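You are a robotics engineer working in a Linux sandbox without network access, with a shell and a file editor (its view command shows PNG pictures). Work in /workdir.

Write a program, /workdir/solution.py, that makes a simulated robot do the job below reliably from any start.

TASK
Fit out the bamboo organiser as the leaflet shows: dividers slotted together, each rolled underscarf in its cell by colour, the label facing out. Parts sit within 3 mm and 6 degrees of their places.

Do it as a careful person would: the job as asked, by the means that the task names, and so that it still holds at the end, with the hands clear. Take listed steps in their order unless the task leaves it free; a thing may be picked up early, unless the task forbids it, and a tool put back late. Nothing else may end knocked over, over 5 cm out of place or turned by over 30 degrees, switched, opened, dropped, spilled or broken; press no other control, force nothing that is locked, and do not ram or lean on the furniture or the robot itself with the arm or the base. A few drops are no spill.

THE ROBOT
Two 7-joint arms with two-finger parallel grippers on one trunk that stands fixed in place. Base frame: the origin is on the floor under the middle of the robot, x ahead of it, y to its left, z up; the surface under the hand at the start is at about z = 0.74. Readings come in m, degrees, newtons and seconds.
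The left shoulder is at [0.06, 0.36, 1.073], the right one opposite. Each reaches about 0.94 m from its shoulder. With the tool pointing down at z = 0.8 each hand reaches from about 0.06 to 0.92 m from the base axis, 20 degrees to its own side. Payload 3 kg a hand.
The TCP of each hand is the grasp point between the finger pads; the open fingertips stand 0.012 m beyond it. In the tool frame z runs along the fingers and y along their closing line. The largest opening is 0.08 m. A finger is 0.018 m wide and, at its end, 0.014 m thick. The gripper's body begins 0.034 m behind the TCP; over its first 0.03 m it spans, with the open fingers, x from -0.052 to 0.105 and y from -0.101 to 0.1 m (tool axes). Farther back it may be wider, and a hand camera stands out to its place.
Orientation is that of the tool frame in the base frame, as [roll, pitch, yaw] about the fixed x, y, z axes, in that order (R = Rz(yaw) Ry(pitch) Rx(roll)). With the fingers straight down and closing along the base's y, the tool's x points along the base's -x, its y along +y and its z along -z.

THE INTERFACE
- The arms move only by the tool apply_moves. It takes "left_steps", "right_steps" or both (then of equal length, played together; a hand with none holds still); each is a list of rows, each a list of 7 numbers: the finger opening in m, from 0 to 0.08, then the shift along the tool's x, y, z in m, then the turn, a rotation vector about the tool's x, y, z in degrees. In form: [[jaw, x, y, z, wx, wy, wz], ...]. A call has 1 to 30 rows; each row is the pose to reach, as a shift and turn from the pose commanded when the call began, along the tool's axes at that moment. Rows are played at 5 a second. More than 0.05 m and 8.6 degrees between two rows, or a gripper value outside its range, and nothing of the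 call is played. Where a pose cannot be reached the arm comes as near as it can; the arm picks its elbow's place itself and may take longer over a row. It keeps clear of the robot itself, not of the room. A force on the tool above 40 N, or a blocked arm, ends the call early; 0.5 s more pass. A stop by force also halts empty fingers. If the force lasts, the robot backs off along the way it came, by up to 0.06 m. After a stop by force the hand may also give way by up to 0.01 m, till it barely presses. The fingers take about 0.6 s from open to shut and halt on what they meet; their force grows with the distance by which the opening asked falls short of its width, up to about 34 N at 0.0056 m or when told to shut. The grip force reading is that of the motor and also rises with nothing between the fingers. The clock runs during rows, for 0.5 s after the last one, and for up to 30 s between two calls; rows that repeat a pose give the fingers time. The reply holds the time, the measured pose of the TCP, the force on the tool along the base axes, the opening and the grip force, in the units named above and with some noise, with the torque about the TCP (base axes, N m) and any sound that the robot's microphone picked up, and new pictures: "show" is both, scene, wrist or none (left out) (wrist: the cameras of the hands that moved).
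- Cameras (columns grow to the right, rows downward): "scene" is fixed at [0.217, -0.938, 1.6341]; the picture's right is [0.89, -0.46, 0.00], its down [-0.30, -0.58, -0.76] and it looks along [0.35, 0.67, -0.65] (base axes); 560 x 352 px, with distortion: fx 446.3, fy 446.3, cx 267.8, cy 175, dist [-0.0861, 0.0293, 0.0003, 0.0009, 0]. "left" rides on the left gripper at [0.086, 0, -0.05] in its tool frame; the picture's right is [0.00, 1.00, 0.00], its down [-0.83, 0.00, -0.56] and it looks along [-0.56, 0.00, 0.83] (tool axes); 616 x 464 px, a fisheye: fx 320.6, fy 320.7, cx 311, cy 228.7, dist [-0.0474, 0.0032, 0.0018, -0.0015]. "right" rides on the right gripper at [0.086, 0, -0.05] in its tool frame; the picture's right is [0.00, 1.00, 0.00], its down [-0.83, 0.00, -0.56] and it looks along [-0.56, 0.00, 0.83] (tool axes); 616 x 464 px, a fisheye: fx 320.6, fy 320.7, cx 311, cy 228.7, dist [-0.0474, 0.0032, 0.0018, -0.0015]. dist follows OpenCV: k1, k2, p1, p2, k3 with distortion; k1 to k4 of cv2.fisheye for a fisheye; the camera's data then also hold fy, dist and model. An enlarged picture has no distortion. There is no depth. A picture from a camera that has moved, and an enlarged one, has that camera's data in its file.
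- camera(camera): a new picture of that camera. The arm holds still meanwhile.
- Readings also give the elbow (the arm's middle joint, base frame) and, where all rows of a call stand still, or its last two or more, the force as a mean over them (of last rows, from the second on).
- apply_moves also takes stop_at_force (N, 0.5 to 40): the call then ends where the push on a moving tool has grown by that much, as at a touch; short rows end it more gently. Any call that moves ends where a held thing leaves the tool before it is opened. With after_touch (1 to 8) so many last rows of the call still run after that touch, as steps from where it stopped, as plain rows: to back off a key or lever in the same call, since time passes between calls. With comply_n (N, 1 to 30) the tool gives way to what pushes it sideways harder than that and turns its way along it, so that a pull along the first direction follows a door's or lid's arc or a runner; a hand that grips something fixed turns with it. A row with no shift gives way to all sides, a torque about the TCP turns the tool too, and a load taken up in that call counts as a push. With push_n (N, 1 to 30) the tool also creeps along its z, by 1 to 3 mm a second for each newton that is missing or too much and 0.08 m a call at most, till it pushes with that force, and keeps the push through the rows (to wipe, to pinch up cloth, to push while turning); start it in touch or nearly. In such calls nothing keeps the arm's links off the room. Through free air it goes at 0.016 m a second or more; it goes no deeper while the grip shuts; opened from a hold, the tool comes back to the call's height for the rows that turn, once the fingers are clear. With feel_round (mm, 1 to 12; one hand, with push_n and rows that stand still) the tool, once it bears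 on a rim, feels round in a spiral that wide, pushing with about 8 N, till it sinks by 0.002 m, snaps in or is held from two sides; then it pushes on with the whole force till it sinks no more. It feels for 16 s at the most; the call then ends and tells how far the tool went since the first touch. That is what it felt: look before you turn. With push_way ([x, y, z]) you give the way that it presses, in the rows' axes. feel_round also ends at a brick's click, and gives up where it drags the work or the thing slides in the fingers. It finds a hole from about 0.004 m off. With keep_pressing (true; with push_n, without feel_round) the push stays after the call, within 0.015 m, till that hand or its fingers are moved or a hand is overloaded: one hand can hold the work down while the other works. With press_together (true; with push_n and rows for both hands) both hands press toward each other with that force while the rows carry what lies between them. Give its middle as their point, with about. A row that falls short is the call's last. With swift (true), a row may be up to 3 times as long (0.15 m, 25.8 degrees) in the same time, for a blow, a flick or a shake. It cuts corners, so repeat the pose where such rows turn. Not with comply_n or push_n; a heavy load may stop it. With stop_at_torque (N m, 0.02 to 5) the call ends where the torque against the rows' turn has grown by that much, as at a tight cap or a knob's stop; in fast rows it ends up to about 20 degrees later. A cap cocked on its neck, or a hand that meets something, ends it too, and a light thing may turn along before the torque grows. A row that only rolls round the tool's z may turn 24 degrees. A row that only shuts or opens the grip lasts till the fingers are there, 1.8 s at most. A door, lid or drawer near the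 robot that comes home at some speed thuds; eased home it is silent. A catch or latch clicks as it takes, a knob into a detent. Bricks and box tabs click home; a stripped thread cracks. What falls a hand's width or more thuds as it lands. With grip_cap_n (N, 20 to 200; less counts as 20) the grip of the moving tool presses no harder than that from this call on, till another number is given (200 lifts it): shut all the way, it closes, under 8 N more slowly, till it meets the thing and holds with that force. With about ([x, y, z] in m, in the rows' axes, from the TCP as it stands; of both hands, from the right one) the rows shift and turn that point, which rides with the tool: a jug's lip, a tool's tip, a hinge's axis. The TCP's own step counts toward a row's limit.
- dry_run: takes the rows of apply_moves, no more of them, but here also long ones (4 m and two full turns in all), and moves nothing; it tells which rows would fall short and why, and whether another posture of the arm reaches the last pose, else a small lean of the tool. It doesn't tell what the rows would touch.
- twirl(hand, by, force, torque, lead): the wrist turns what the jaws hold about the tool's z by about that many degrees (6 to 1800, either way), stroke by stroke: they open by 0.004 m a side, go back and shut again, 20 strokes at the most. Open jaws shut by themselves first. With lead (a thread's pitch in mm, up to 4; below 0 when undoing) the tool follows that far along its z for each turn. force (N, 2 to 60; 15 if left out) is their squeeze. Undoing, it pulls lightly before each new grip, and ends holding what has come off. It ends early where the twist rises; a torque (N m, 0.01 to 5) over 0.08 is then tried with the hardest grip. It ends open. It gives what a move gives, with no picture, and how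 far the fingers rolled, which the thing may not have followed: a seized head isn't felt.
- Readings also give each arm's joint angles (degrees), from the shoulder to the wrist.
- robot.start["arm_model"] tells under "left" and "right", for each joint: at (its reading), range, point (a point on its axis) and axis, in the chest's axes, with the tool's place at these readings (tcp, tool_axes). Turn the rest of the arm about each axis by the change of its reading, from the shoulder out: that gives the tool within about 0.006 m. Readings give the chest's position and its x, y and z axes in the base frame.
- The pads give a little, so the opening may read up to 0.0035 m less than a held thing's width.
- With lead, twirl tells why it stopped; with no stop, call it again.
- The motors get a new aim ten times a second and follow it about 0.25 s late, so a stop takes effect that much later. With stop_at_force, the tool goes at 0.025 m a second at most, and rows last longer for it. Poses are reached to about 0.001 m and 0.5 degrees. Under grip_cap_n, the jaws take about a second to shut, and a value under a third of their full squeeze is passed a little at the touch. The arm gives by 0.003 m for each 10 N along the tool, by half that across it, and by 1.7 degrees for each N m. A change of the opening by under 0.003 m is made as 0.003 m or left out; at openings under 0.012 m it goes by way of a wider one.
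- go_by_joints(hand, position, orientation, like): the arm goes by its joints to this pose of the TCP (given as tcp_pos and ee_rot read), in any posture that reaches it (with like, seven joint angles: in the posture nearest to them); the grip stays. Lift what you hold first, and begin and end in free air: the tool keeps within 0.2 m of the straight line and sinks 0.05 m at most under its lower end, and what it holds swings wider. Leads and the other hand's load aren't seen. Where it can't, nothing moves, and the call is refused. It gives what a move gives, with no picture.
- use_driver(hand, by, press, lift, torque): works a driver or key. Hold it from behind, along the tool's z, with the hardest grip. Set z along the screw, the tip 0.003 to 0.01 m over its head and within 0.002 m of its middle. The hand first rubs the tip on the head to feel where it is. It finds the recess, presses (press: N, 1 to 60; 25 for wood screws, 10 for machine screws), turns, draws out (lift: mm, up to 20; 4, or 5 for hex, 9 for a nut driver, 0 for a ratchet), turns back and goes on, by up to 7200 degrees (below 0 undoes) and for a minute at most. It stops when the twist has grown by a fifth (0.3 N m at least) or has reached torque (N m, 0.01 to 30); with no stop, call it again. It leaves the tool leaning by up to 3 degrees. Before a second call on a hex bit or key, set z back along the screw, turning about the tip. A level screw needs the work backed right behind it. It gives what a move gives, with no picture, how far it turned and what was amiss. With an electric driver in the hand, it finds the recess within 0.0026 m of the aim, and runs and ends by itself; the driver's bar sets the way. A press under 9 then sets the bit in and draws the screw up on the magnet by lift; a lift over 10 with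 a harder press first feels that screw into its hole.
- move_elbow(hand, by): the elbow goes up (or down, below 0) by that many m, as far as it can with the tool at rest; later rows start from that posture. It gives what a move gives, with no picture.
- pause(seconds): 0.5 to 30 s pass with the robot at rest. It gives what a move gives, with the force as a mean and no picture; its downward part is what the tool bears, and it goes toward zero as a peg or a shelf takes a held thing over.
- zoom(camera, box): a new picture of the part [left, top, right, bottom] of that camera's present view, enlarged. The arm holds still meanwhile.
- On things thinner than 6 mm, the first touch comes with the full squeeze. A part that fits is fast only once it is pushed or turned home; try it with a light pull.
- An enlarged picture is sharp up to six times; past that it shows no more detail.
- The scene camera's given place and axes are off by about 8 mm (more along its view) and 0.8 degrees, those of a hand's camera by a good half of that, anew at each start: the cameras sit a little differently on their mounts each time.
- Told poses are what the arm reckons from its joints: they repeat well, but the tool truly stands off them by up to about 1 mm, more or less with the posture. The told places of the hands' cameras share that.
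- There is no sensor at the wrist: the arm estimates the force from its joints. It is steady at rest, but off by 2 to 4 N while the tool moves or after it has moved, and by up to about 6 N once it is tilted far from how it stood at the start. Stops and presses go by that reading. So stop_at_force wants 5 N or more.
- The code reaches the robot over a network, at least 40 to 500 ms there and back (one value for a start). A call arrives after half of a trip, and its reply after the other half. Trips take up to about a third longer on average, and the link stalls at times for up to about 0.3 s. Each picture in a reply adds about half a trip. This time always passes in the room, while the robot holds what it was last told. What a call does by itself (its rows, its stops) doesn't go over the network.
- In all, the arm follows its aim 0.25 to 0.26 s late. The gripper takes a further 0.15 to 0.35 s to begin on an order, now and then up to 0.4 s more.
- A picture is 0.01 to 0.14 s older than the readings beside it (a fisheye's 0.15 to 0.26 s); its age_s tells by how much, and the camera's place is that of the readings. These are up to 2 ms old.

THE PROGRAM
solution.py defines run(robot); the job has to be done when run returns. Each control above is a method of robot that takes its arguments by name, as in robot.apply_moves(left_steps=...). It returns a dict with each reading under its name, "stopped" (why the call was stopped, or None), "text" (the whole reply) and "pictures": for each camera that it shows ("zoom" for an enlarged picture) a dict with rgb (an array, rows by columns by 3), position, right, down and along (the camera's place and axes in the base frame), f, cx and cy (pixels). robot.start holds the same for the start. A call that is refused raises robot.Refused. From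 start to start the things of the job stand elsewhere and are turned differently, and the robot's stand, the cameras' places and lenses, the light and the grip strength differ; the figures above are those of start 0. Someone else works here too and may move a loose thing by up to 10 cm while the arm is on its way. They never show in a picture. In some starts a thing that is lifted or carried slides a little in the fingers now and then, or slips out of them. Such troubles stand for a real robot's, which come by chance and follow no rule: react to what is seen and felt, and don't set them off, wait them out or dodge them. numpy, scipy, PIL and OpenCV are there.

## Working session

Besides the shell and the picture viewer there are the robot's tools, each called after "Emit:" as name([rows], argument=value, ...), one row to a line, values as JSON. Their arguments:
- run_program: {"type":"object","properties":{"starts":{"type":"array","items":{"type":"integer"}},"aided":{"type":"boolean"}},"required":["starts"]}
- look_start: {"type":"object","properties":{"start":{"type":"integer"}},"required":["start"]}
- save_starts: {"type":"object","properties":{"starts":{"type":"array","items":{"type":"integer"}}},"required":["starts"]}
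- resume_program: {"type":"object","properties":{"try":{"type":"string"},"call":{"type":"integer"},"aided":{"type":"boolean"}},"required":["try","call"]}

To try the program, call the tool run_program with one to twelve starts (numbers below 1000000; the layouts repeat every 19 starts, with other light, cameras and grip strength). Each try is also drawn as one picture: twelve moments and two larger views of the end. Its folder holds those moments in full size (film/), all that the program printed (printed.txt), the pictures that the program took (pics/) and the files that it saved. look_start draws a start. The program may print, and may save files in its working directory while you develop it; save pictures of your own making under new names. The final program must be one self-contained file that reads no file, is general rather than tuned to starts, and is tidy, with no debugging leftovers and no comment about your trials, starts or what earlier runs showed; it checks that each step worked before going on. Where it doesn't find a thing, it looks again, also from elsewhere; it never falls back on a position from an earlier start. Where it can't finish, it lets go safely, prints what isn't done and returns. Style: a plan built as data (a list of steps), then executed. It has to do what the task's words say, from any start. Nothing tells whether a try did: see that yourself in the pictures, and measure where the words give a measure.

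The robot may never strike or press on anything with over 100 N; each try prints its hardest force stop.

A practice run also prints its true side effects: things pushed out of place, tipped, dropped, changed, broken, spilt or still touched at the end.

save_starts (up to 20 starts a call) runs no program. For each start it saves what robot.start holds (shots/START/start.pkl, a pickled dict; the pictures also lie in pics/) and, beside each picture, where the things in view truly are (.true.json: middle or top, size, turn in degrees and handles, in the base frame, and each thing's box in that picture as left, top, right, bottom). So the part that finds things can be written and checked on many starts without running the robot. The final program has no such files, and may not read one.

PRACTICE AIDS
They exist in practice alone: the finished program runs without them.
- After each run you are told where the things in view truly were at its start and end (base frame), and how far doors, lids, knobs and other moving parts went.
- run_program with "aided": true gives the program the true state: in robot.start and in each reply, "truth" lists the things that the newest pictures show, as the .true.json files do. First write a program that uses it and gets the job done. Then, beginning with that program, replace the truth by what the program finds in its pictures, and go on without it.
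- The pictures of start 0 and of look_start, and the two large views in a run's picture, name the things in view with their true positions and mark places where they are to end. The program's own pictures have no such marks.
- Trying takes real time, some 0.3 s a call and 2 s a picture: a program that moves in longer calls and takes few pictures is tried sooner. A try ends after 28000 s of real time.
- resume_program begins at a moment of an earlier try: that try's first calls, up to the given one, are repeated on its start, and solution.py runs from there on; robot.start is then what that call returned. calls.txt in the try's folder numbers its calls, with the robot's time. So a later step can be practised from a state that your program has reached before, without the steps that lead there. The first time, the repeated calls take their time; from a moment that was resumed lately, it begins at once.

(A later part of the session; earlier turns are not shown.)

```bash
cd /workdir; sed -n 860,1290p solution.py
```

```text
        return edge @ frame(along * length, 0, -height, roll=180 * (side > 0.2))

    def find(self, middle):
        """The part's pose, at rest within 170 mm of the middle, or None."""
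        round_part = self.kind is ROLL
        points = self.random.uniform([-170, -170, 20 * round_part], [170, 170, 125], (20 * self.TRIALS, 3))
        points += [*middle, TABLE]
        poses = self.roll_trials(points) if round_part else self.plate_trials(points)
        poses = np.concatenate([poses, frame(z=-np.arange(120.0)) @ self.part.pose])
        spread, slack = (np.array([5, 5, 5, 0, 12, 12]), 7) if round_part else (np.array([14, 2.5, 2.5, 2, 2, 20]), 3)
        for size in (1, 1, 0.7, 0.5, 0.3, 0.2):
            scores = np.concatenate([self.score(batch) for batch in np.array_split(poses, 10)])
            order = np.argsort(-scores)[:1500]
            order = order[self.fitting(poses[order], slack + 7 * size)]
            places = np.c_[poses[order, :3, 3] / (4 + 8 * size), poses[order, :3, 2]]
            order = order[one_per_cell(places, -scores[order])[:60]]
            if not len(order):
                return None
            best = poses[order]
            changes = size * spread * self.random.standard_normal((60 * len(best), 6))
            poses = np.concatenate([best, np.repeat(best, 60, 0) @ frame(*changes.T)])
        found, screens = [], self.firm[1:] + self.loose
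        for pose, score in zip(best[:12], scores[order]):
            for size in (0.4, 0.16):
                pose, result = locate(self.views, self.kind.outline, pose, size * spread, screens, about=pose)
            if result.support > 0.5 and score > 0.1 and self.fitting(pose[None], slack)[0]:
                found.append((result.support * score, pose))
        return max(found, key=lambda pair: pair[0])[1] if found else None


# ---------------------------------------------------------------- what is where

BOX_CREEP = (1.5, 1.5, 0.3, 0.6, 0, 0)


class Table:
    """What is known of the things on the table, and how it is read from pictures."""

    def __init__(self, arms):
        self.arms = arms
        self.fixtures = [Solid.blocks((150, 1400, -1200, 900, 600, TABLE - 3))]
        self.box, self.rack = Thing("box", BOX), Thing("rack", RACK)
        self.plates = [Thing(name, kind, PLATE_COLOURS[kind], self.rack) for name, (kind, _) in RACK_SLOTS.items()]
        self.rolls = [Thing(f"{name} roll", ROLL, colour) for name, colour in COLOURS.items()]
        self.parts = {part.name: part for part in self.plates + self.rolls}

    def nearer_arm(self, spot):
        return next(arm for arm in self.arms if arm.side == ("right" if spot[1] < 80 else "left"))

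    def holder(self, part):
        return next((arm for arm in self.arms if arm.held and arm.held.part is part), None)

    def things(self, *without, sure=True):
        """The things that are in no hand and are known to stand where they were last seen, or else are not."""
        return [thing for thing in (self.box, self.rack, *self.parts.values())
                if thing.sure == sure and thing not in without and not self.holder(thing)]

    def solids(self, *without):
        return [thing.solid for thing in self.things(*without)] + [
            arm.held.part.kind.solid.at(arm.pose @ arm.held.pose)
            for arm in self.arms if arm.held and arm.held.part not in without]

    def settle(self, thing, pose):
        """Note a thing's pose; what stands in it goes along."""
        for part in self.parts.values():
            if part.home is thing:
                part.pose = pose @ inv(thing.pose) @ part.pose
        thing.pose, thing.sure = pose, True

    def find_box(self, views, facing=0.0):
        """The box by its rim, which leaves a half turn open."""
        level = Level(views, TABLE + RIM, (250, 1000, -300, 500))
        for score, x, y, yaw in level.find(BOX.outline, facing + np.arange(-90, 90, 2.0)):
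            if score > 0.27:
                return self.settle(self.box, frame(x, y, TABLE, yaw))
        raise Setback("the box is not to be seen")

    def calibrate(self, arm, views, trust):
        """Find how the hand's camera sits on its mount, and the box with it, from views of the rim."""
        box = self.box.pose
        rows, sides = [np.diag(1 / np.r_[trust, trust, 0.01, 8, 8, 8])], [np.zeros(6)]
        for view in views:
            pose, result = locate([view], BOX.outline, box, (10, 10, 10, 1.5, 0, 0))
            if result.support > 0.6:
                weight = 1 / (0.5 + norm(result.error[:3])) ** 2
                rows.append(weight * np.c_[np.eye(3), -view.told[:3, :3]])
                sides.append(weight * (pose - box)[:3, 3])
        shifts = np.linalg.lstsq(np.vstack(rows), np.concatenate(sides), rcond=None)[0]
        box, arm.mount = frame(*shifts[:3]) @ box, arm.mount + np.r_[shifts[3:], 0, 0, 0]
        for spread, search in ((1.0, True), (3.0, False), (3.0, False)):
            mount = arm.mount
            result = fit(views, BOX.outline,
                         lambda shift, view: inv(view.told @ frame(*mount + shift[:6])) @ box @ frame(*shift[6:]),
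                         spread * np.array([2, 2, 2, 0.4, 0.4, 0.4, 1.5, 1.5, 0, 0.7]), search=search)
            box, arm.mount = box @ frame(*result.shift[6:]), mount + result.shift[:6]
        if result.support < 0.65:
            raise Setback(f"the {arm.side} camera's views of the box do not agree")
        self.settle(self.box, box)

    def find_holder(self, views):
        """Turn the box's frame so that the wall with the brass posts of the label holder lies toward -y."""
        xs = np.arange(-44, 45)
        patch = np.array([[(x, -93, z) for z in range(16, 33, 2)] for x in xs], float)
        evidence = {}
        for yaw in (0, 180):
            side = self.box.pose @ frame(yaw=yaw)
            points = transform(side, patch)
            facing = [(-unit(transform(inv(side), view.camera[:3, 3]) - patch[44, 4])[1], view) for view in views
                      if view.sees(points.reshape(-1, 3), self.solids(self.box)).all()]
            square, view = max(facing, key=lambda pair: pair[0], default=(0, None))
            if square > 0.28:
                warmth = view.sample(view.project(points)).mean(1) @ [1, 0, -1]
                evidence[yaw] = warmth[abs(abs(xs) - 30) < 4].mean() - warmth[abs(abs(xs) - 30) > 8].mean() - 0.17
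        if not evidence or len(evidence) == 2 and evidence[0] * evidence[180] > 0:
            raise Setback("the label holder is not to be seen")
        if evidence.get(180, 0) > evidence.get(0, 0):
            self.box.pose = self.box.pose @ frame(yaw=180)

    def find_fixtures(self, views):
        """The standing leaflet, and the walls at the table's far and left edges."""
        level = Level(views, TABLE, (350, 1250, -500, 800))
        lines = level.find(line(420), np.arange(-16.0, 17), 20, 40)
        feet = (frame(x, y, TABLE, yaw) for _, x, y, yaw in lines if 700 < x < 1100)
        fits = (locate(views, SHEET.outline, foot, (4, 25, 0, 1, 0, 0)) for foot in feet)
        sheet = next((pose for pose, result in fits if result.support > 0.33), None)
        if sheet is None:
            raise Setback("the leaflet is not to be seen")
        far = [x for _, x, _, _ in level.find(line(140), [0], 300) if x > sheet[0, 3] + 170]
        left = [y for _, _, y, _ in level.find(line(500), np.arange(86.0, 95), 20, 60) if y > 400]
        if not (far and left):
            raise Setback("the table's edges are not to be seen")
        self.fixtures[1:] = [SHEET.solid.at(sheet), Solid.blocks((far[0] - 10, 1500, -1200, 900, 600, 2000)),
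                             Solid.blocks((0, 1500, left[0] - 6, 1200, 600, 2000))]
        for arm in self.arms:
            arm.elbow_limit = left[0] - 135

    def find_rack(self, views, known=None):
        """The rack by the plates that still stand in it. From a known pose it has not turned far."""
        def edges(chosen):
            return sum((moved_edges(plate.kind.outline.edges, RACK_SLOTS[plate.name][1]) for plate in chosen), [])

        plates = [plate for plate in self.plates if plate.home is self.rack]
        tops = Outline(edges([plate for plate in plates if plate.kind is not LABEL] or plates), 3.0)
        whole = Outline(edges(plates) + RACK.outline.edges, 3.0)
        level = Level(views, TABLE + tops.points[:, 2].max(), (300, 1000, 0, 680))
        yaws = np.arange(-180, 180, 2.0) if known is None else numbers(known)[3] + np.arange(-44, 45, 2.0)
        guesses = [frame(x, y, TABLE, yaw) for _, x, y, yaw in level.find(tops, yaws, 4, 15)]
        trials = [locate(views, whole, guess, (3, 3, 0, 1, 0, 0)) for guess in [*guesses, known] if guess is not None]
        pose, result = max(trials, key=lambda trial: trial[1].support, default=(None, None))
        if not result or result.support < (0.45 if known is None else 0.35):
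            raise Setback("the rack is not to be seen")
        self.rack.pose, self.rack.sure = pose, True
        for plate in plates:
            plate.pose, plate.sure = pose @ RACK_SLOTS[plate.name][1], True

    def roll_colour(self, views, pose, solids=()):
        colours = [colour_at(view, transform(pose, ROLL_END), solids) for view in views]
        colours = [colour for colour in colours if colour is not None]
        return np.median(colours, 0) if colours else None

    def upright_rolls(self, views):
        """The poses and colours of the things that look most like standing rolls."""
        found, taken = [], self.fixtures[1:] + self.solids()
        for _, x, y, _ in Level(views, TABLE + 64, (270, 1000, -470, 250)).find(ROLL_RIM, [0], 30, 18):
            pose = frame(x, y, TABLE + 34)
            if len(found) < len(self.rolls) and ROLL.solid.gaps(pose[None], taken)[0] > -10:
                pose, result = locate(views, ROLL.outline, pose, (2, 2, 0, 0, 0, 0), taken)
                colour = self.roll_colour(views, pose)
                if result.support > 0.42 and colour is not None:
                    found.append((pose, colour))
                    taken.append(ROLL.solid.at(pose))
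        return found

    def find_rolls(self, views):
        """All nine rolls, named by their colours, and with them each camera's tint."""
        for roll in self.rolls:
            roll.sure = False
        found = self.upright_rolls([view for view in views if view.arm.side == "right"])
        if len(found) < len(self.rolls):
            raise Setback(f"only {len(found)} of the rolls are to be seen")
        poses, colours = map(np.array, zip(*found))
        palette = np.array(list(COLOURS.values()))
        distances = colour_distance(palette[:, None], colours - colours.mean(0))
        for roll, match in zip(self.rolls, linear_sum_assignment(distances ** 2)[1]):
            roll.pose, roll.sure = poses[match], True
        if max(distances[linear_sum_assignment(distances ** 2)]) > 0.25:
            raise Setback("the rolls' colours are not those of the leaflet")
        for arm in self.arms:
            own = [view for view in views if view.arm is arm]
            seen = [(self.roll_colour(own, roll.pose, self.solids(roll)), roll) for roll in self.rolls]
            arm.tint = arm.tint + np.median([colour - roll.colour for colour, roll in seen if colour is not None], 0)

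    def review_rolls(self, view):
        """Notice the rolls that no longer stand on the table where they did."""
        for roll in self.things():
            if (roll.kind is ROLL and not roll.home and roll.pose[2, 2] > 0.99
                    and unit(view.camera[:3, 3] - roll.pose[:3, 3])[2] > 0.55):
                colour = self.roll_colour([view], roll.pose, self.solids(roll))
                if colour is not None and colour_distance(colour, roll.colour) > 0.15:
                    self.confirm(roll, [view], (2, 2, 0, 0, 0, 0), 0.4)

    def confirm(self, thing, views, spread, least=0.5, about=None):
        """Fit a thing near where it is believed to be. True if it is there."""
        pose, result = locate(views, thing.kind.outline, thing.pose, spread, self.solids(thing), about=about)
        thing.sure = result.support > least
        if thing.sure:
            self.settle(thing, pose)
        return thing.sure

    def sits(self, part, views, within=2.2):
        """Whether the part is seen to sit in its place."""
        goal = self.box.pose @ LEAFLET[part.name]
        pose, result = locate(views, part.kind.outline, goal, part.kind.play, self.solids(part), about=goal)
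        error = numbers(inv(goal) @ pose)
        in_place = norm(error[:2]) < within and abs(error[2]) < 4.5 and abs(error[3:]).max() < 5
        part.sure = in_place and result.support > 0.45
        part.pose, part.home = (pose, self.box) if part.sure else (part.pose, None)
        return part.sure

    def confirm_any(self, part, views, guesses, spread):
        """Fit a part from each of several guesses. True if the best of the fits holds."""
        fits = [locate(views, part.kind.outline, guess, spread, self.solids(part), about=guess) for guess in guesses]
        pose, result = max(fits, key=lambda pair: pair[1].support)
        part.sure = result.support > 0.5
        part.pose = pose if part.sure else part.pose
        return part.sure

    def leans_in_slot(self, plate, views):
        """Whether the plate is seen in its slot of the rack, where it may have been knocked aslant."""
        leans = frame(z=-15) @ frame(roll=(0, -8, 8, -16, 16)) @ frame(z=15)
        guesses = self.rack.pose @ RACK_SLOTS[plate.name][1] @ leans
        return self.confirm_any(plate, views, guesses, (2, 0.7, 0.5, 0.7, 0, 2))

    def waits(self, part, view):
        """Whether a part is seen ready to be taken, where it stood or in the hand that offers it."""
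        giver = self.holder(part)
        if not giver:
            self.review_rolls(view)
            return part.sure and self.confirm(part, [view], (2.5, 2.5, 0.3, 1, 0, 0), 0.4)
        swung = giver.pose @ frames(0, 0, (0, -6), 0, (-12, -8, -4, 0, 4, 8, 12), 0) @ giver.held.pose
        return (self.confirm(part, [view], (3, 2, 1.5, 3, 3, 2), 0.4, part.pose)
                or self.confirm_any(part, [view], swung, (2, 2, 1.5, 2, 2, 2)))

    def straighten(self, part, views):
        """A part that was found nearly upright or flat, or nearly on the table, is taken to be just that."""
        values = numbers(part.pose)
        leans = wrap(values[4:], 90)
        if abs(values[4]) < 45:
            values[4:] -= leans * (abs(leans) < (4, 7))
        height = part.kind.underside(frame(*values)) - TABLE
        values[2] -= height * (abs(height) < 4)
        if part.kind.solid.gaps(frame(*values)[None], self.solids(part))[0] > -3:
            part.pose = frame(*values)
            self.confirm(part, views, (1, 1, abs(height) >= 4, 0.5, 0, 0), 0.4)

    def find_again(self, thing, views, middle):
        """Look for a thing in views of the table round the middle. True if it is found."""
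        if thing is self.box:
            with suppress(Setback):
                self.find_box(views, numbers(thing.pose)[3])
            return self.confirm(thing, views, (3, 3, 0.3, 1.5, 0, 0))
        if any(plate.home is self.rack for plate in self.plates) and norm(middle - self.rack.pose[:2, 3]) < 250:
            with suppress(Setback):
                self.find_rack(views, self.rack.pose)
        if thing.home is self.rack and self.leans_in_slot(thing, views):
            return True
        thing.home = None
        if norm((thing.pose - self.box.pose @ LEAFLET[thing.name])[:2, 3]) < 30:
            if self.confirm(self.box, views, BOX_CREEP) and self.sits(thing, views):
                return True
        top, sheet, *walls = self.fixtures
        firm = [top, sheet.at(frame(0 if thing.kind is ROLL else -25)), *walls, *self.solids(thing, *self.plates)]
        loose = [plate.solid for plate in self.things(thing) if plate in self.plates]
        pose = Search(thing, views, firm, loose).find(middle)
        if pose is None:
            return False
        if thing.kind in (ROLL, LABEL):
            look_alikes = pose @ frames(0, 0, 0, (0, 180), 0, (0, 180))
            pose = max(look_alikes, key=lambda alike: (alike * thing.pose)[:3, :3].sum())
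        self.settle(thing, pose)
        self.straighten(thing, views)
        return thing.sure


# ---------------------------------------------------------------- finding the way

CARRY_HEIGHT = 832.0
BACK_OFF = 50.0
APPROACH, RELEASE = 16.0, 10.0
ELBOW_ROOM = 150.0
DETOUR = 10.0


def raised(pose, by):
    return frame(z=by) @ pose


@dataclass
class Way:
    """An arm and grip for a part, and the hand's pose at the end of a leg. That ends at the "goal", at a
    free "spot", with the part "dragged" along, or in the air, from where another way goes on."""
    cost: float
    hand: np.ndarray = None
    part: Thing = None
    arm: Arm = None
    grip: Grip = None
    then: "str | Way" = None


def cheapest(ways):
    return min(ways, key=lambda way: way.cost, default=Way(np.inf))


class Planner:
    """Chooses stances, viewpoints and routes that keep clear of everything on the table."""

    def __init__(self, table):
        self.table, self.ceiling = table, []

    def gaps(self, arm, poses):
        """The least gap of the hand and its load at each pose."""
        obstacles = self.table.fixtures + self.ceiling + self.table.solids(arm.held and arm.held.part)
        obstacles += [hand_solid(other.width).at(other.pose) for other in self.table.arms if other is not arm]
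        gaps = hand_solid(arm.held.width if arm.held else max(arm.jaw, arm.width)).gaps(poses, obstacles)
        return np.minimum(gaps, arm.held.part.kind.solid.gaps(poses @ arm.held.pose, obstacles)) if arm.held else gaps

    def route(self, arm, goal):
        """The stops of a clear way to the goal, or None."""
        ways = sorted(product((0, 900, 960, 1030), (0, 60, 130, 220)), key=lambda way: max(way[0], 860) + way[1])
        for margin, back, (height, pull) in product((15, 6), (0, 100), ways):
            ends = arm.pose, goal @ frame(z=back)
            stops = [frame(-pull, 0, max(0, height - pose[2, 3])) @ pose for pose in ends] + [goal]
            path = np.array([arm.pose, *arm.path(stops, 15, 6)])
            gaps = self.gaps(arm, path)
            steps = np.r_[0, np.cumsum(norm(np.diff(path[:, :3, 3], axis=0), axis=1))] / 8
            needed = np.minimum(margin, np.minimum(gaps[0] + steps, gaps[-1] + steps[-1] - steps)) - 1.5
            if (gaps >= needed).all() and arm.posture(path[1:])[1].min() > 3:
                return [stop for before, stop in zip([arm.pose] + stops, stops) if not np.allclose(before, stop)]
        return None

    def travel(self, arm, goal):
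        stops = self.route(arm, goal)
        if stops is None:
            raise Setback(f"there is no clear way for the {arm.side} hand")
        if stops:
            arm.sweep(*stops)

    def look_at(self, arm, target, bearing, lean, distance):
        """A view of the target from as near to the given direction and distance as the arm can come."""
        changes = np.array(list(product(range(-90, 91, 15), range(-24, 17, 8), (0, 30, 70))), float)
        changes = changes[np.argsort(abs(changes) @ [1 / 15, 1 / 8, 1 / 40])]
        bearings, leans, distances = (changes + [bearing, lean, distance]).T
        poses = frame(yaw=bearings, pitch=leans - 22)
        poses[:, :3, 3] = target + frame(yaw=bearings, pitch=leans)[:, :3, 2] * distances[:, None]
        poses = poses @ frame(*-CAMERA_IN_HAND)
        for pose in poses[(self.gaps(arm, poses) > 15) & (arm.posture(poses)[1] > 10) & (leans > -3)][:12]:
            stops = self.route(arm, pose)
            if stops:
                arm.sweep(*stops)
                return [arm.look()]
        return []

    def stance(self, arm, part, grip, poses, opened, others=()):
        """The cost of the easiest hand pose that holds the part by the grip at one of the poses, and that pose."""
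        poses = (poses[:, None] @ part.kind.turns).reshape(-1, 4, 4)
        hands = poses @ grip.pose
        level = hands[:, 2, 2] > 0.45
        if not level.any():
            return np.inf, None
        poses, hands = poses[level], hands[level]
        lift = max(0, CARRY_HEIGHT - part.kind.underside(poses[0]))
        stages = np.concatenate([hands, hands @ frame(z=BACK_OFF / 2), hands @ frame(z=BACK_OFF), raised(hands, lift)])
        obstacles = [*self.table.fixtures, *self.table.solids(part), *others]
        gaps = hand_solid(min(WIDEST, grip.width + opened)).gaps(stages, obstacles).reshape(4, -1).min(0)
        across = -hands[:, 1, 3] * np.sign(arm.rest[1, 3])
        room, fits = np.full(len(hands), -1.0), (gaps > 1) & (across < 280) & (hands[:, 1, 3] > -500)
        if fits.any():
            room[fits] = arm.posture(stages[np.tile(fits, 4)])[1].reshape(4, -1).min(0)
        twist = abs(arm.numbers(hands)[:, 3] - arm.bearing(hands[:, :3, 3]))
        costs = 25 / np.maximum(gaps - 0.5, 0.5) + 35 / np.maximum(room - 3.5, 0.5) + twist / 200
        costs += np.interp(across, (130, 245, 280), (0, 6, 30)) + np.interp(hands[:, 2, 2], (0.45, 0.6), (20, 0))
        costs[room <= 4] = np.inf
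        return costs.min() + grip.cost + DETOUR * part.misses.count(grip), hands[costs.argmin()]

    def holds(self, part, pose, opened):
        """The ways in which the arms can hold the part at the pose."""
        ways = [Way(*self.stance(arm, part, grip, pose[None], opened), part, arm, grip)
                for arm, grip in product(self.table.arms, part.kind.grips)]
        return [way for way in ways if way.cost < np.inf]

    def starts(self, part):
        if holder := self.table.holder(part):
            return [Way(0.0, holder.pose, part, holder, holder.held.grip)]
        return self.holds(part, part.pose, APPROACH)

    def to_poses(self, starts, poses, then, further_cost=0.0):
        stances = [self.stance(start.arm, start.part, start.grip, poses, RELEASE) for start in starts if len(poses)]
        return cheapest(replace(start, cost=start.cost + cost + further_cost, hand=hand, then=then)
                        for start, (cost, hand) in zip(starts, stances))

    def to_other_hand(self, start, end):
        """The hands meet in the air, each leaning to its own side."""
        lean = -45 * np.sign(start.arm.rest[1, 3])
        hands = np.concatenate(frames((520, 620), 0, 1000, 0, 0, lean)[:, None] @ frame(yaw=(0, 90, 180, 270)))
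        ways = []
        for hand, room in zip(hands, start.arm.posture(hands)[1]):
            if room > 8:
                giver = hand_solid(start.grip.width + APPROACH).at(hand)
                offered = hand @ inv(start.grip.pose)
                cost, _ = self.stance(end.arm, end.part, end.grip, offered[None], APPROACH, [giver])
                ways.append(replace(start, cost=start.cost + 35 / room + cost + end.cost, hand=hand, then=end))
        return cheapest(ways)

    def to_goal(self, starts, goal):
        """The best next leg for a part: straight to the goal, over to the other hand, or to a free spot."""
        part, held = starts[0].part, starts[0].arm.held
        direct = [replace(start, cost=10 * DETOUR) for start in starts] if held and held.doubtful else starts
        best = self.to_poses([start for start in direct if start.grip.rank == 1], goal[None], "goal")
        if best.cost < 2 * DETOUR or part.kind is LABEL:
            return best
        ends = [end for end in self.holds(part, goal, RELEASE) if end.grip.rank == 1 and not end.grip.askew]
        halfways = [Way(3 * DETOUR, None, part, arm, grip)
                    for arm, grip in product(self.table.arms, part.kind.grips) if grip.deeper]
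        for start, end in sorted(product(direct, ends + halfways), key=lambda pair: pair[0].cost + pair[1].cost):
            rights_it = end.grip.rank == start.grip.rank + 1 and start.arm is not end.arm
            if rights_it and start.cost + end.cost + 5 < best.cost:
                best = cheapest([best, self.to_other_hand(start, end)])
        for turned, detour in ((frame(), DETOUR), (frame(roll=90), 4 * DETOUR)):
            further_cost = detour + cheapest(ends).cost
            if best.cost > cheapest(starts).cost + further_cost:
                best = cheapest([best, self.to_poses(starts, self.free_spots(part, turned), "spot", further_cost)])
```

```bash
cd /workdir; sed -n 1290,1705p solution.py
```

```text
                best = cheapest([best, self.to_poses(starts, self.free_spots(part, turned), "spot", further_cost)])
        return best

    def drags(self, part):
        """Straight pulls under the shut fingertips that bring a lying divider to where a hand has room at it,
        or else nearer to the robot. It may brush what stands beside it."""
        obstacles = self.table.fixtures[1:] + self.table.solids(part)
        spot, pulls = frame(*part.pose[:2, 3], TABLE + 2, numbers(part.pose)[3]), []
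        for length, way in product((50, 100, 160), ring(1, 0, 24)[:-1]):
            shifts = frame(*np.linspace(0, length, 10) * way[:, None])
            end = shifts[-1] @ spot @ frame(roll=90)
            gaps = part.kind.solid.gaps(shifts @ part.pose, obstacles, 60)
            brushing = max(0, min(0, gaps[0]) - gaps.min())
            if brushing < 15 and end[0, 3] > 400:
                stuck = not self.holds(part, end, APPROACH)
                if not stuck or way[0] < -0.5:
                    pulls.append((4 * brushing + (100 - length / 5 if stuck else length / 5 - gaps[-1]), way, shifts))
        presses = spot @ frames((-60, 0, 60), 0, 2, range(0, 360, 15), (0, -7, -15, -30, 15), (0, -7, 7, -15, 15))
        presses = presses @ frame(*(np.sign(presses[:, 2, :3].round(3)) * [9, 14, 12]).T)
        presses = presses[hand_solid(0).gaps(presses, obstacles, 10) > 1]
        arm = self.table.nearer_arm(spot[:2, 3])
        for _, way, shifts in sorted(pulls, key=lambda pull: pull[0]) if len(presses) else ():
            paths = shifts @ (frame(*-8 * way) @ presses)[:, None]
            gaps = hand_solid(0).gaps(paths.reshape(-1, 4, 4), obstacles, 10).reshape(len(paths), -1).min(1)
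            order = np.argsort(presses[:, :3, 3] @ way / 6 - gaps, kind="stable")
            for path in paths[order[gaps[order] > 3][:30]]:
                if arm.posture(np.concatenate([path, raised(path, 100)]))[1].min() > 10:
                    yield Way(0.0, path[-1], part, arm, Grip(inv(part.pose) @ path[0], 0), "dragged")

    def ways(self, part, goal):
        """Legs toward the goal. Where no hand has room at the part, it is dragged out or one beside it is set aside."""
        def distance(other):
            return norm((other.pose - part.pose)[:2, 3])

        others = [other for other in self.table.parts.values()
                  if other is not part and other.home is not self.table.box and other.kind is not LABEL]
        aside = [other for other in others if self.table.holder(other)]
        if not aside and (starts := self.starts(part)):
            yield self.to_goal(starts, goal)
        if not aside and not self.table.holder(part):
            if part.kind in (LONG, SHORT) and abs(part.pose[2, 1]) > 0.7:
                yield from self.drags(part)
            aside = [other for other in sorted(others, key=distance) if distance(other) < ELBOW_ROOM]
        for other in aside:
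            yield self.to_poses(self.starts(other), self.free_spots(other, frame(), part), "spot")

    def free_spots(self, part, turned, away_from=None):
        """The handiest poses for the part on the free table between the arms."""
        poses = frames(range(400, 681, 40), range(-200, 241, 40), TABLE - part.kind.underside(turned), 0, 0, 0) @ turned
        if away_from:
            poses = poses[norm((poses - away_from.pose)[:, :2, 3], axis=1) > ELBOW_ROOM + 10]
        gaps = part.kind.solid.gaps(poses, self.table.fixtures[1:] + self.table.solids(part), 100)
        order = np.argsort(norm(poses[:, :2, 3] - [500, 0], axis=1) / 6 - gaps)
        return poses[order[gaps[order] > 20][:6]]

    @contextmanager
    def keeping_above(self, height):
        """Meanwhile, routes keep over this height, whatever may stand on the table."""
        self.ceiling = [Solid.blocks((150, 1400, -1200, 900, TABLE, height))]
        try:
            yield
        finally:
            self.ceiling = []


# ---------------------------------------------------------------- the job

TOLERANCE = 2.5
SLIDE = 13.0
LABEL_DROP = 14.0


class Job:
    def __init__(self, robot):
        link = Link(robot)
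        self.left, self.right = self.arms = Arm(link, "left"), Arm(link, "right")
        self.table = Table(self.arms)
        self.planner = Planner(self.table)
        self.fresh_views = [View(robot.start["pictures"][arm.side], arm) for arm in self.arms]
        self.surveys = 0

    def use(self, arm):
        """Send the other arm out of the way."""
        for other in self.arms:
            if other is not arm and norm(other.pose - other.rest) > 10:
                self.planner.travel(other, other.rest)
        return arm

    def survey(self):
        """Find all things and how the cameras sit. Each new survey looks from other places."""
        table, again = self.table, self.surveys
        views, self.fresh_views, self.surveys = self.fresh_views, [], again + 1
        for thing in table.things():
            thing.sure = False
        with self.planner.keeping_above(CARRY_HEIGHT):
            for arm, spots in ((self.right, [(400, -260), (680, -260), (660, -40), (400, -40)]),
                               (self.left, [(540, 110), (560, 330)])):
                self.use(arm)
                for x, y in spots:
                    arm.sweep(frame(x - 25 * again, y - 20 * again, 1025 + 15 * again))
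                    views.append(arm.look())
            table.find_box(views_by(self.left, views))
            table.find_fixtures(views)
            middle, yaw = transform(table.box.pose, [0, 0, RIM]), numbers(table.box.pose)[3] + 20 * again
            from_left = [(yaw + 90, 36, 220), (yaw - 90, 36, 220), (yaw, 6, 200), (yaw + 180, 14, 190)]
            from_right = [(-30, 20, 200), (30, 36, 230), (120, 10, 200)]
            for arm, trust, wishes in ((self.left, 20, from_left), (self.right, 1, from_right)):
                for wish in sorted(wishes, key=lambda wish: arm.numbers(frame(*middle, wish[0]))[3]):
                    views += self.planner.look_at(self.use(arm), middle, *wish)
                table.calibrate(arm, views_by(arm, views), trust)
        table.find_fixtures(views)
        table.find_rolls(views)
        table.find_rack(views_by(self.left, views))
        table.find_holder(views)

    def look_round(self, middle):
        """Views of a spot on the table from four sides, by the nearer hand."""
        arm, target = self.table.nearer_arm(middle), np.r_[middle, TABLE + 20]
        with self.planner.keeping_above(CARRY_HEIGHT + 35):
            views = [view for turn, lean in ((0, 8), (80, 28), (-80, 28), (0, 34))
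                     for view in self.planner.look_at(self.use(arm), target, arm.bearing(target) + turn, lean, 240)]
        for view in views:
            self.table.review_rolls(view)
        return views

    def search(self, thing):
        """Look for a thing where it was last known, then round about."""
        middles = thing.pose[:2, 3] + np.vstack([[0, 0], ring(200, 0, 6)[:6, :2]])
        for middle in middles.clip((380, -380), (820, 400)):
            views = self.look_round(middle)
            if len(views) > 2 and self.table.find_again(thing, views, middle):
                return
        raise Setback(f"the {thing.name} is nowhere to be seen")

    def find_strays(self):
        for stray in self.table.things(sure=False):
            self.search(stray)

    def take(self, part, arm, grip):
        """Take the part up from where it stands, or out of the other hand."""
        giver = self.table.holder(part)
        others = [hand_solid(giver.width + APPROACH).at(giver.pose)] if giver else []
        arm.jaw = opened = min(WIDEST, grip.width + APPROACH)
        for _ in range(3):
            cost, hand = self.planner.stance(arm, part, grip, part.pose[None], APPROACH, others)
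            if cost == np.inf:
                raise Setback(f"there is no room to take the {part.name}")
            self.planner.travel(arm, hand @ frame(z=BACK_OFF))
            before = part.pose
            if not self.table.waits(part, arm.look()):
                raise Setback(f"the {part.name} is not where it was")
            if norm((part.pose - before)[:3, 3]) < 3:
                break
        hand = part.pose @ inv(before) @ hand if part.kind is not ROLL else frame(*(part.pose - before)[:3, 3]) @ hand
        if not self.close_on(arm, hand, grip):
            arm.stay(opened)
            arm.move(hand @ frame(z=BACK_OFF), stride=10)
            part.sure = bool(giver)
            part.misses.append(grip)
            raise Setback(f"the fingers did not get hold of the {part.name}")
        in_hand = inv(arm.pose) @ hand @ frame(roll=grip.askew) @ inv(grip.pose)
        in_hand[1, 3] = 0
        arm.held, part.home = Hold(part, in_hand, grip.width), None
        if giver:
            self.let_go(giver)
            self.use(arm)
        else:
            arm.move(raised(arm.pose, CARRY_HEIGHT - part.kind.underside(part.pose)), stride=12)

    def close_on(self, arm, hand, grip):
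        """Bring the open fingers to the hand's pose and shut them. True if they meet the grip's width."""
        if arm.move(hand @ frame(z=BACK_OFF * 0.7), hand @ frame(z=grip.deeper / 2), stride=5, guard=8):
            return False
        if grip.deeper:
            arm.move(hand @ frame(z=-grip.deeper), stride=1, guard=7)
        arm.stay(0)
        return -min(3.5, grip.width / 2) < arm.width - grip.width < 1.6

    def drag(self, part, arm, start, end):
        """Press the shut fingertips on a lying part and draw it along. It follows them only part of the way."""
        arm.stay(0)
        self.planner.travel(arm, raised(start, 150))
        arm.set_elbow_up(arm.pose)
        self.planner.travel(arm, raised(start, CARRY_HEIGHT - TABLE))
        self.table.review_rolls(arm.look())
        part.sure = False
        if arm.move(raised(start, -6), stride=3, guard=7):
            arm.wipe(frame(*(end - start)[:2, 3]), 10)
            part.pose = frame(*(arm.pose - start)[:2, 3] / 2) @ part.pose
        arm.move(raised(arm.pose, CARRY_HEIGHT - TABLE), stride=8)

    def sight(self, arm):
        """Take a picture and see in it whether the box and the rolls still stand where they did."""
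        view = arm.look()
        self.table.review_rolls(view)
        if not self.table.confirm(self.table.box, [view], BOX_CREEP):
            raise Setback("the box is not where it was")
        return view

    def hand_over(self, giver, hand, onward):
        held = giver.held
        self.planner.travel(giver, hand)
        held.part.pose, held.part.sure, held.doubtful = giver.pose @ held.pose, True, True
        self.take(held.part, onward.arm, onward.grip)

    def set_down(self, arm, hand):
        """Lower what the hand holds onto the table."""
        part, pose = arm.held.part, hand @ arm.held.pose
        self.planner.travel(arm, raised(hand, CARRY_HEIGHT - TABLE))
        self.table.review_rolls(arm.look())
        if arm.move(raised(hand, 25), stride=5, guard=8):
            raise Setback(f"something is in the way of the {part.name}")
        arm.move(raised(hand, -5), stride=2, guard=7)
        self.let_go(arm)
        self.table.settle(part, pose)

    def refit_hold(self, arm, view):
        """How a divider sits in the fingers; a slide or turn in them counts only where it is distinct."""
        held = arm.held
        start = pose = view.hand @ held.pose
        for spread in ((0.3, 1, 3, 0.7, 5, 0.5), (0.3, 0.5, 2, 0.4, 2, 0.3)):
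            pose, result = locate([view], held.part.kind.outline, pose, spread, about=view.hand)
        change = numbers(inv(view.hand) @ pose @ inv(held.pose))
        if abs(change[4]) < 2 and abs(change[2]) < 3:
            pose, result = locate([view], held.part.kind.outline, start, (0, 1, 0, 0.5, 0, 0), about=view.hand)
        return inv(view.hand) @ pose if result.support > 0.45 else held.pose

    def put(self, arm, hand):
        """Carry the held part over the box and lower it into its place, which it has at that pose of the hand."""
        held, box = arm.held, self.table.box
        kind, place = held.part.kind, inv(box.pose) @ hand @ held.pose
        seat, side = kind.underside(place), np.sign(held.pose[0, 0])
        corner = frame(*kind.solid.halves[0, :3] * [side, 0, -1])

        def aim(height, along=0.0, across=0.0, tilt=0.0):
            """The hand's pose with the part's far lower corner at that height over the table."""
            offset = frame(side * along, across) @ corner @ frame(pitch=-side * tilt) @ inv(corner)
            return box.pose @ raised(place, height - seat) @ offset @ inv(held.pose)

        lower = self.lower_roll if kind is ROLL else self.lower_label if kind is LABEL else self.lower_divider
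        self.planner.travel(arm, aim(CARRY_HEIGHT - TABLE))
        for attempt in range(5):
            if lower(arm, aim, seat, attempt):
                return self.let_go(arm)
            arm.move(raised(arm.pose, aim(CARRY_HEIGHT - TABLE)[2, 3] - arm.pose[2, 3]), stride=6)
        held.doubtful = True
        raise Setback(f"the {held.part.name} does not go in")

    def lower_roll(self, arm, aim, seat, attempt):
        """True if the roll went down to its seat; it may hang lower in the fingers than it did."""
        self.sight(arm)
        along = (0, 3, -3, 6, -6)[attempt]
        arm.move(aim(CARRY_HEIGHT - TABLE - 4, along))
        if not arm.move(aim(RIM - 12, along), aim(seat + SLIDE), stride=3, guard=8):
            arm.move(aim(seat - 3), stride=3, guard=8)
        return arm.pose[2, 3] - aim(seat)[2, 3] < SLIDE

    def lower_divider(self, arm, aim, seat, attempt):
        """Dip the far end between its ribs, draw it against the wall, and let the near end follow."""
        arm.held.pose = self.refit_hold(arm, self.sight(arm))
        across, more = ((0, 0), (0, 0), (0.8, 1), (-0.8, 1), (0, 2.5))[attempt]
        tilt = np.degrees(5.3 / arm.held.part.kind.solid.halves[0, 0])
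        arm.move(aim(RIM + 12, -2.5 - more, across, tilt), stride=8)
        if arm.move(aim(RIM - 7, -2.5 - more, across, tilt), stride=2, guard=8):
            return False
        arm.move(aim(RIM - 7, 1.3 + more, across, tilt), stride=1, guard=10)
        if not arm.move(aim(RIM - 8, 1.3 + more, across), aim(RIM - 11, 0.5 + more), stride=1, turn=0.7, guard=9):
            arm.move(aim(seat - 3, 0.5 + more), stride=3, guard=8)
        return arm.pose[2, 3] - aim(seat)[2, 3] < SLIDE

    def lower_label(self, arm, aim, seat, attempt):
        """Rest the label on the wall, which levels it and tells its height. Then dip the corner under the
        fingers into the holder, draw it against the post there, and let the other corner follow. If that
        one catches, it turns upward in the fingers."""
        held = arm.held
        self.sight(arm)
        arm.move(aim(RIM + 22, 0, 5.5), stride=8)
        if not arm.move(aim(RIM - 12, 0, 5.5), stride=2, guard=9 + attempt):
            return False
        held.pose = inv(arm.pose) @ raised(arm.pose @ held.pose, aim(RIM)[2, 3] - arm.pose[2, 3])
        self.sight(arm)
        arm.move(aim(RIM + 4, 0, 5.5), aim(RIM + 4, -3, -2, 7), stride=4, turn=3)
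        dip = aim(HOLDER + 5, -3, -2, 7), aim(HOLDER + 5, -3, 1.2, 7), aim(HOLDER - 4, -3, 1.2, 7)
        if arm.move(*dip, stride=1.5, guard=8):
            return False
        arm.move(aim(HOLDER - 4, 2 + attempt / 2, 1.2, 7), stride=1, guard=10)
        unloaded = arm.reading("force")[2]
        caught = arm.move(aim(HOLDER - 5, 2 + attempt / 2, 1.2), aim(seat, 0.8, 0.4), stride=1, turn=1, guard=10)
        caught = caught or arm.reading("force")[2] - unloaded > 4.5
        if caught and arm.pose[2, 3] < aim(HOLDER - 6)[2, 3]:
            held.pose = frame(pitch=-5) @ held.pose
        return not caught

    def let_go(self, arm):
        held, arm.held = arm.held, None
        held.part.pose = arm.pose @ held.pose
        arm.stay(max(held.width + 9, 12.2))
        arm.move(arm.pose @ frame(z=BACK_OFF), stride=10)

    def check(self, part, arm):
        """Look whether the part sits in its place; a plate is also looked at from its side."""
        table, views = self.table, [arm.look()]
        if part.kind is not ROLL:
            goal = table.box.pose @ LEAFLET[part.name]
            facing = numbers(goal)[3] + 90
            if part.kind is not LABEL:
                facing = min(facing, facing + 180, key=lambda yaw: abs(wrap(yaw - arm.bearing(goal[:3, 3]))))
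            views += self.planner.look_at(arm, goal[:3, 3], facing, 30, 170)
        part.sure = False
        if not (table.confirm(table.box, views, BOX_CREEP) and table.sits(part, views)):
            raise Setback(f"the {part.name} is not seen to sit in its place")

    def fit_in(self, name):
        """Bring a part into its place, leg by leg, from wherever it is."""
        table, part = self.table, self.table.parts[name]
        for _ in range(16):
            self.find_strays()
            if part.home is table.box:
                return
            goal = raised(table.box.pose @ LEAFLET[name], LABEL_DROP * (part.kind is LABEL))
            way = next((way for way in self.planner.ways(part, goal) if way.cost < np.inf), None)
            if way is None:
                part.sure = bool(table.holder(part))
                raise Setback(f"neither hand can bring the {name} to its place")
            arm = self.use(way.arm)
            if way.then == "dragged":
                self.drag(part, arm, part.pose @ way.grip.pose, way.hand)
            elif not arm.held:
                self.take(way.part, arm, way.grip)
            elif way.then == "goal":
                self.put(arm, way.hand)
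                self.check(part, arm)
            elif way.then == "spot":
                self.set_down(arm, way.hand)
            else:
                self.hand_over(arm, way.hand, way.then)
        raise Setback(f"the {name} comes no nearer to its place")

    def inspect(self):
        """Look the whole box over, and fit again what does not sit in its place."""
        table = self.table
        self.find_strays()
        views = self.look_round(table.box.pose[:2, 3])
        if not (views and table.confirm(table.box, views, BOX_CREEP)):
            raise Setback("the box is not where it was")
        for part in table.things(table.box, table.rack):
            table.sits(part, views, TOLERANCE)
        for name in LEAFLET:
            self.fit_in(name)

    def clear_hands(self):
        self.use(None)

    def withdraw(self):
        """Lift the hands straight up from among the things."""
        for arm in self.arms:
            arm.check_hold()
            if arm.pose[2, 3] < 895:
                arm.move(raised(arm.pose, 900 - arm.pose[2, 3]), stride=8)

    def give_up(self):
        """Set down what a hand still holds, on a free spot if it can be reached, and clear the hands."""
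        for arm in self.arms:
            with suppress(Setback):
                self.withdraw()
                if arm.held:
                    part, turned = arm.held.part, arm.pose @ arm.held.pose
                    turned[:3, 3] = 0
                    spots = self.planner.free_spots(part, turned)
                    cost, hand = self.planner.stance(arm, part, arm.held.grip, spots, RELEASE)
                    if cost < np.inf:
                        self.set_down(self.use(arm), hand)
            with suppress(Setback):
                if arm.held:
                    height = arm.held.part.kind.underside(arm.pose @ arm.held.pose) - TABLE
                    arm.move(raised(arm.pose, -height), stride=4, guard=8)
                    self.let_go(arm)
        with suppress(Setback):
            self.clear_hands()


@dataclass
class Step:
    name: str
    action: callable
    arguments: tuple = ()
    attempts: int = 3


PLAN = [Step("survey the table", Job.survey),
        *(Step(f"fit the {name}", Job.fit_in, (name,), 8) for name in LEAFLET),
        Step("inspect the organiser", Job.inspect),
        Step("clear the hands", Job.clear_hands)]


def carry_out(job, step):
    """True if the step worked in one of its attempts."""
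    for attempt in range(step.attempts):
        try:
            if attempt:
                job.withdraw()
            step.action(job, *step.arguments)
            return True
        except Setback as setback:
            print(f"{step.name}: {setback}")
    return False


def run(robot):
    job = Job(robot)
    for index, step in enumerate(PLAN):
        if not carry_out(job, step):
            job.give_up()
            print("Not done:", "; ".join(step.name for step in PLAN[index:]))
            return
    print("All parts are seen to sit in their places.")
```

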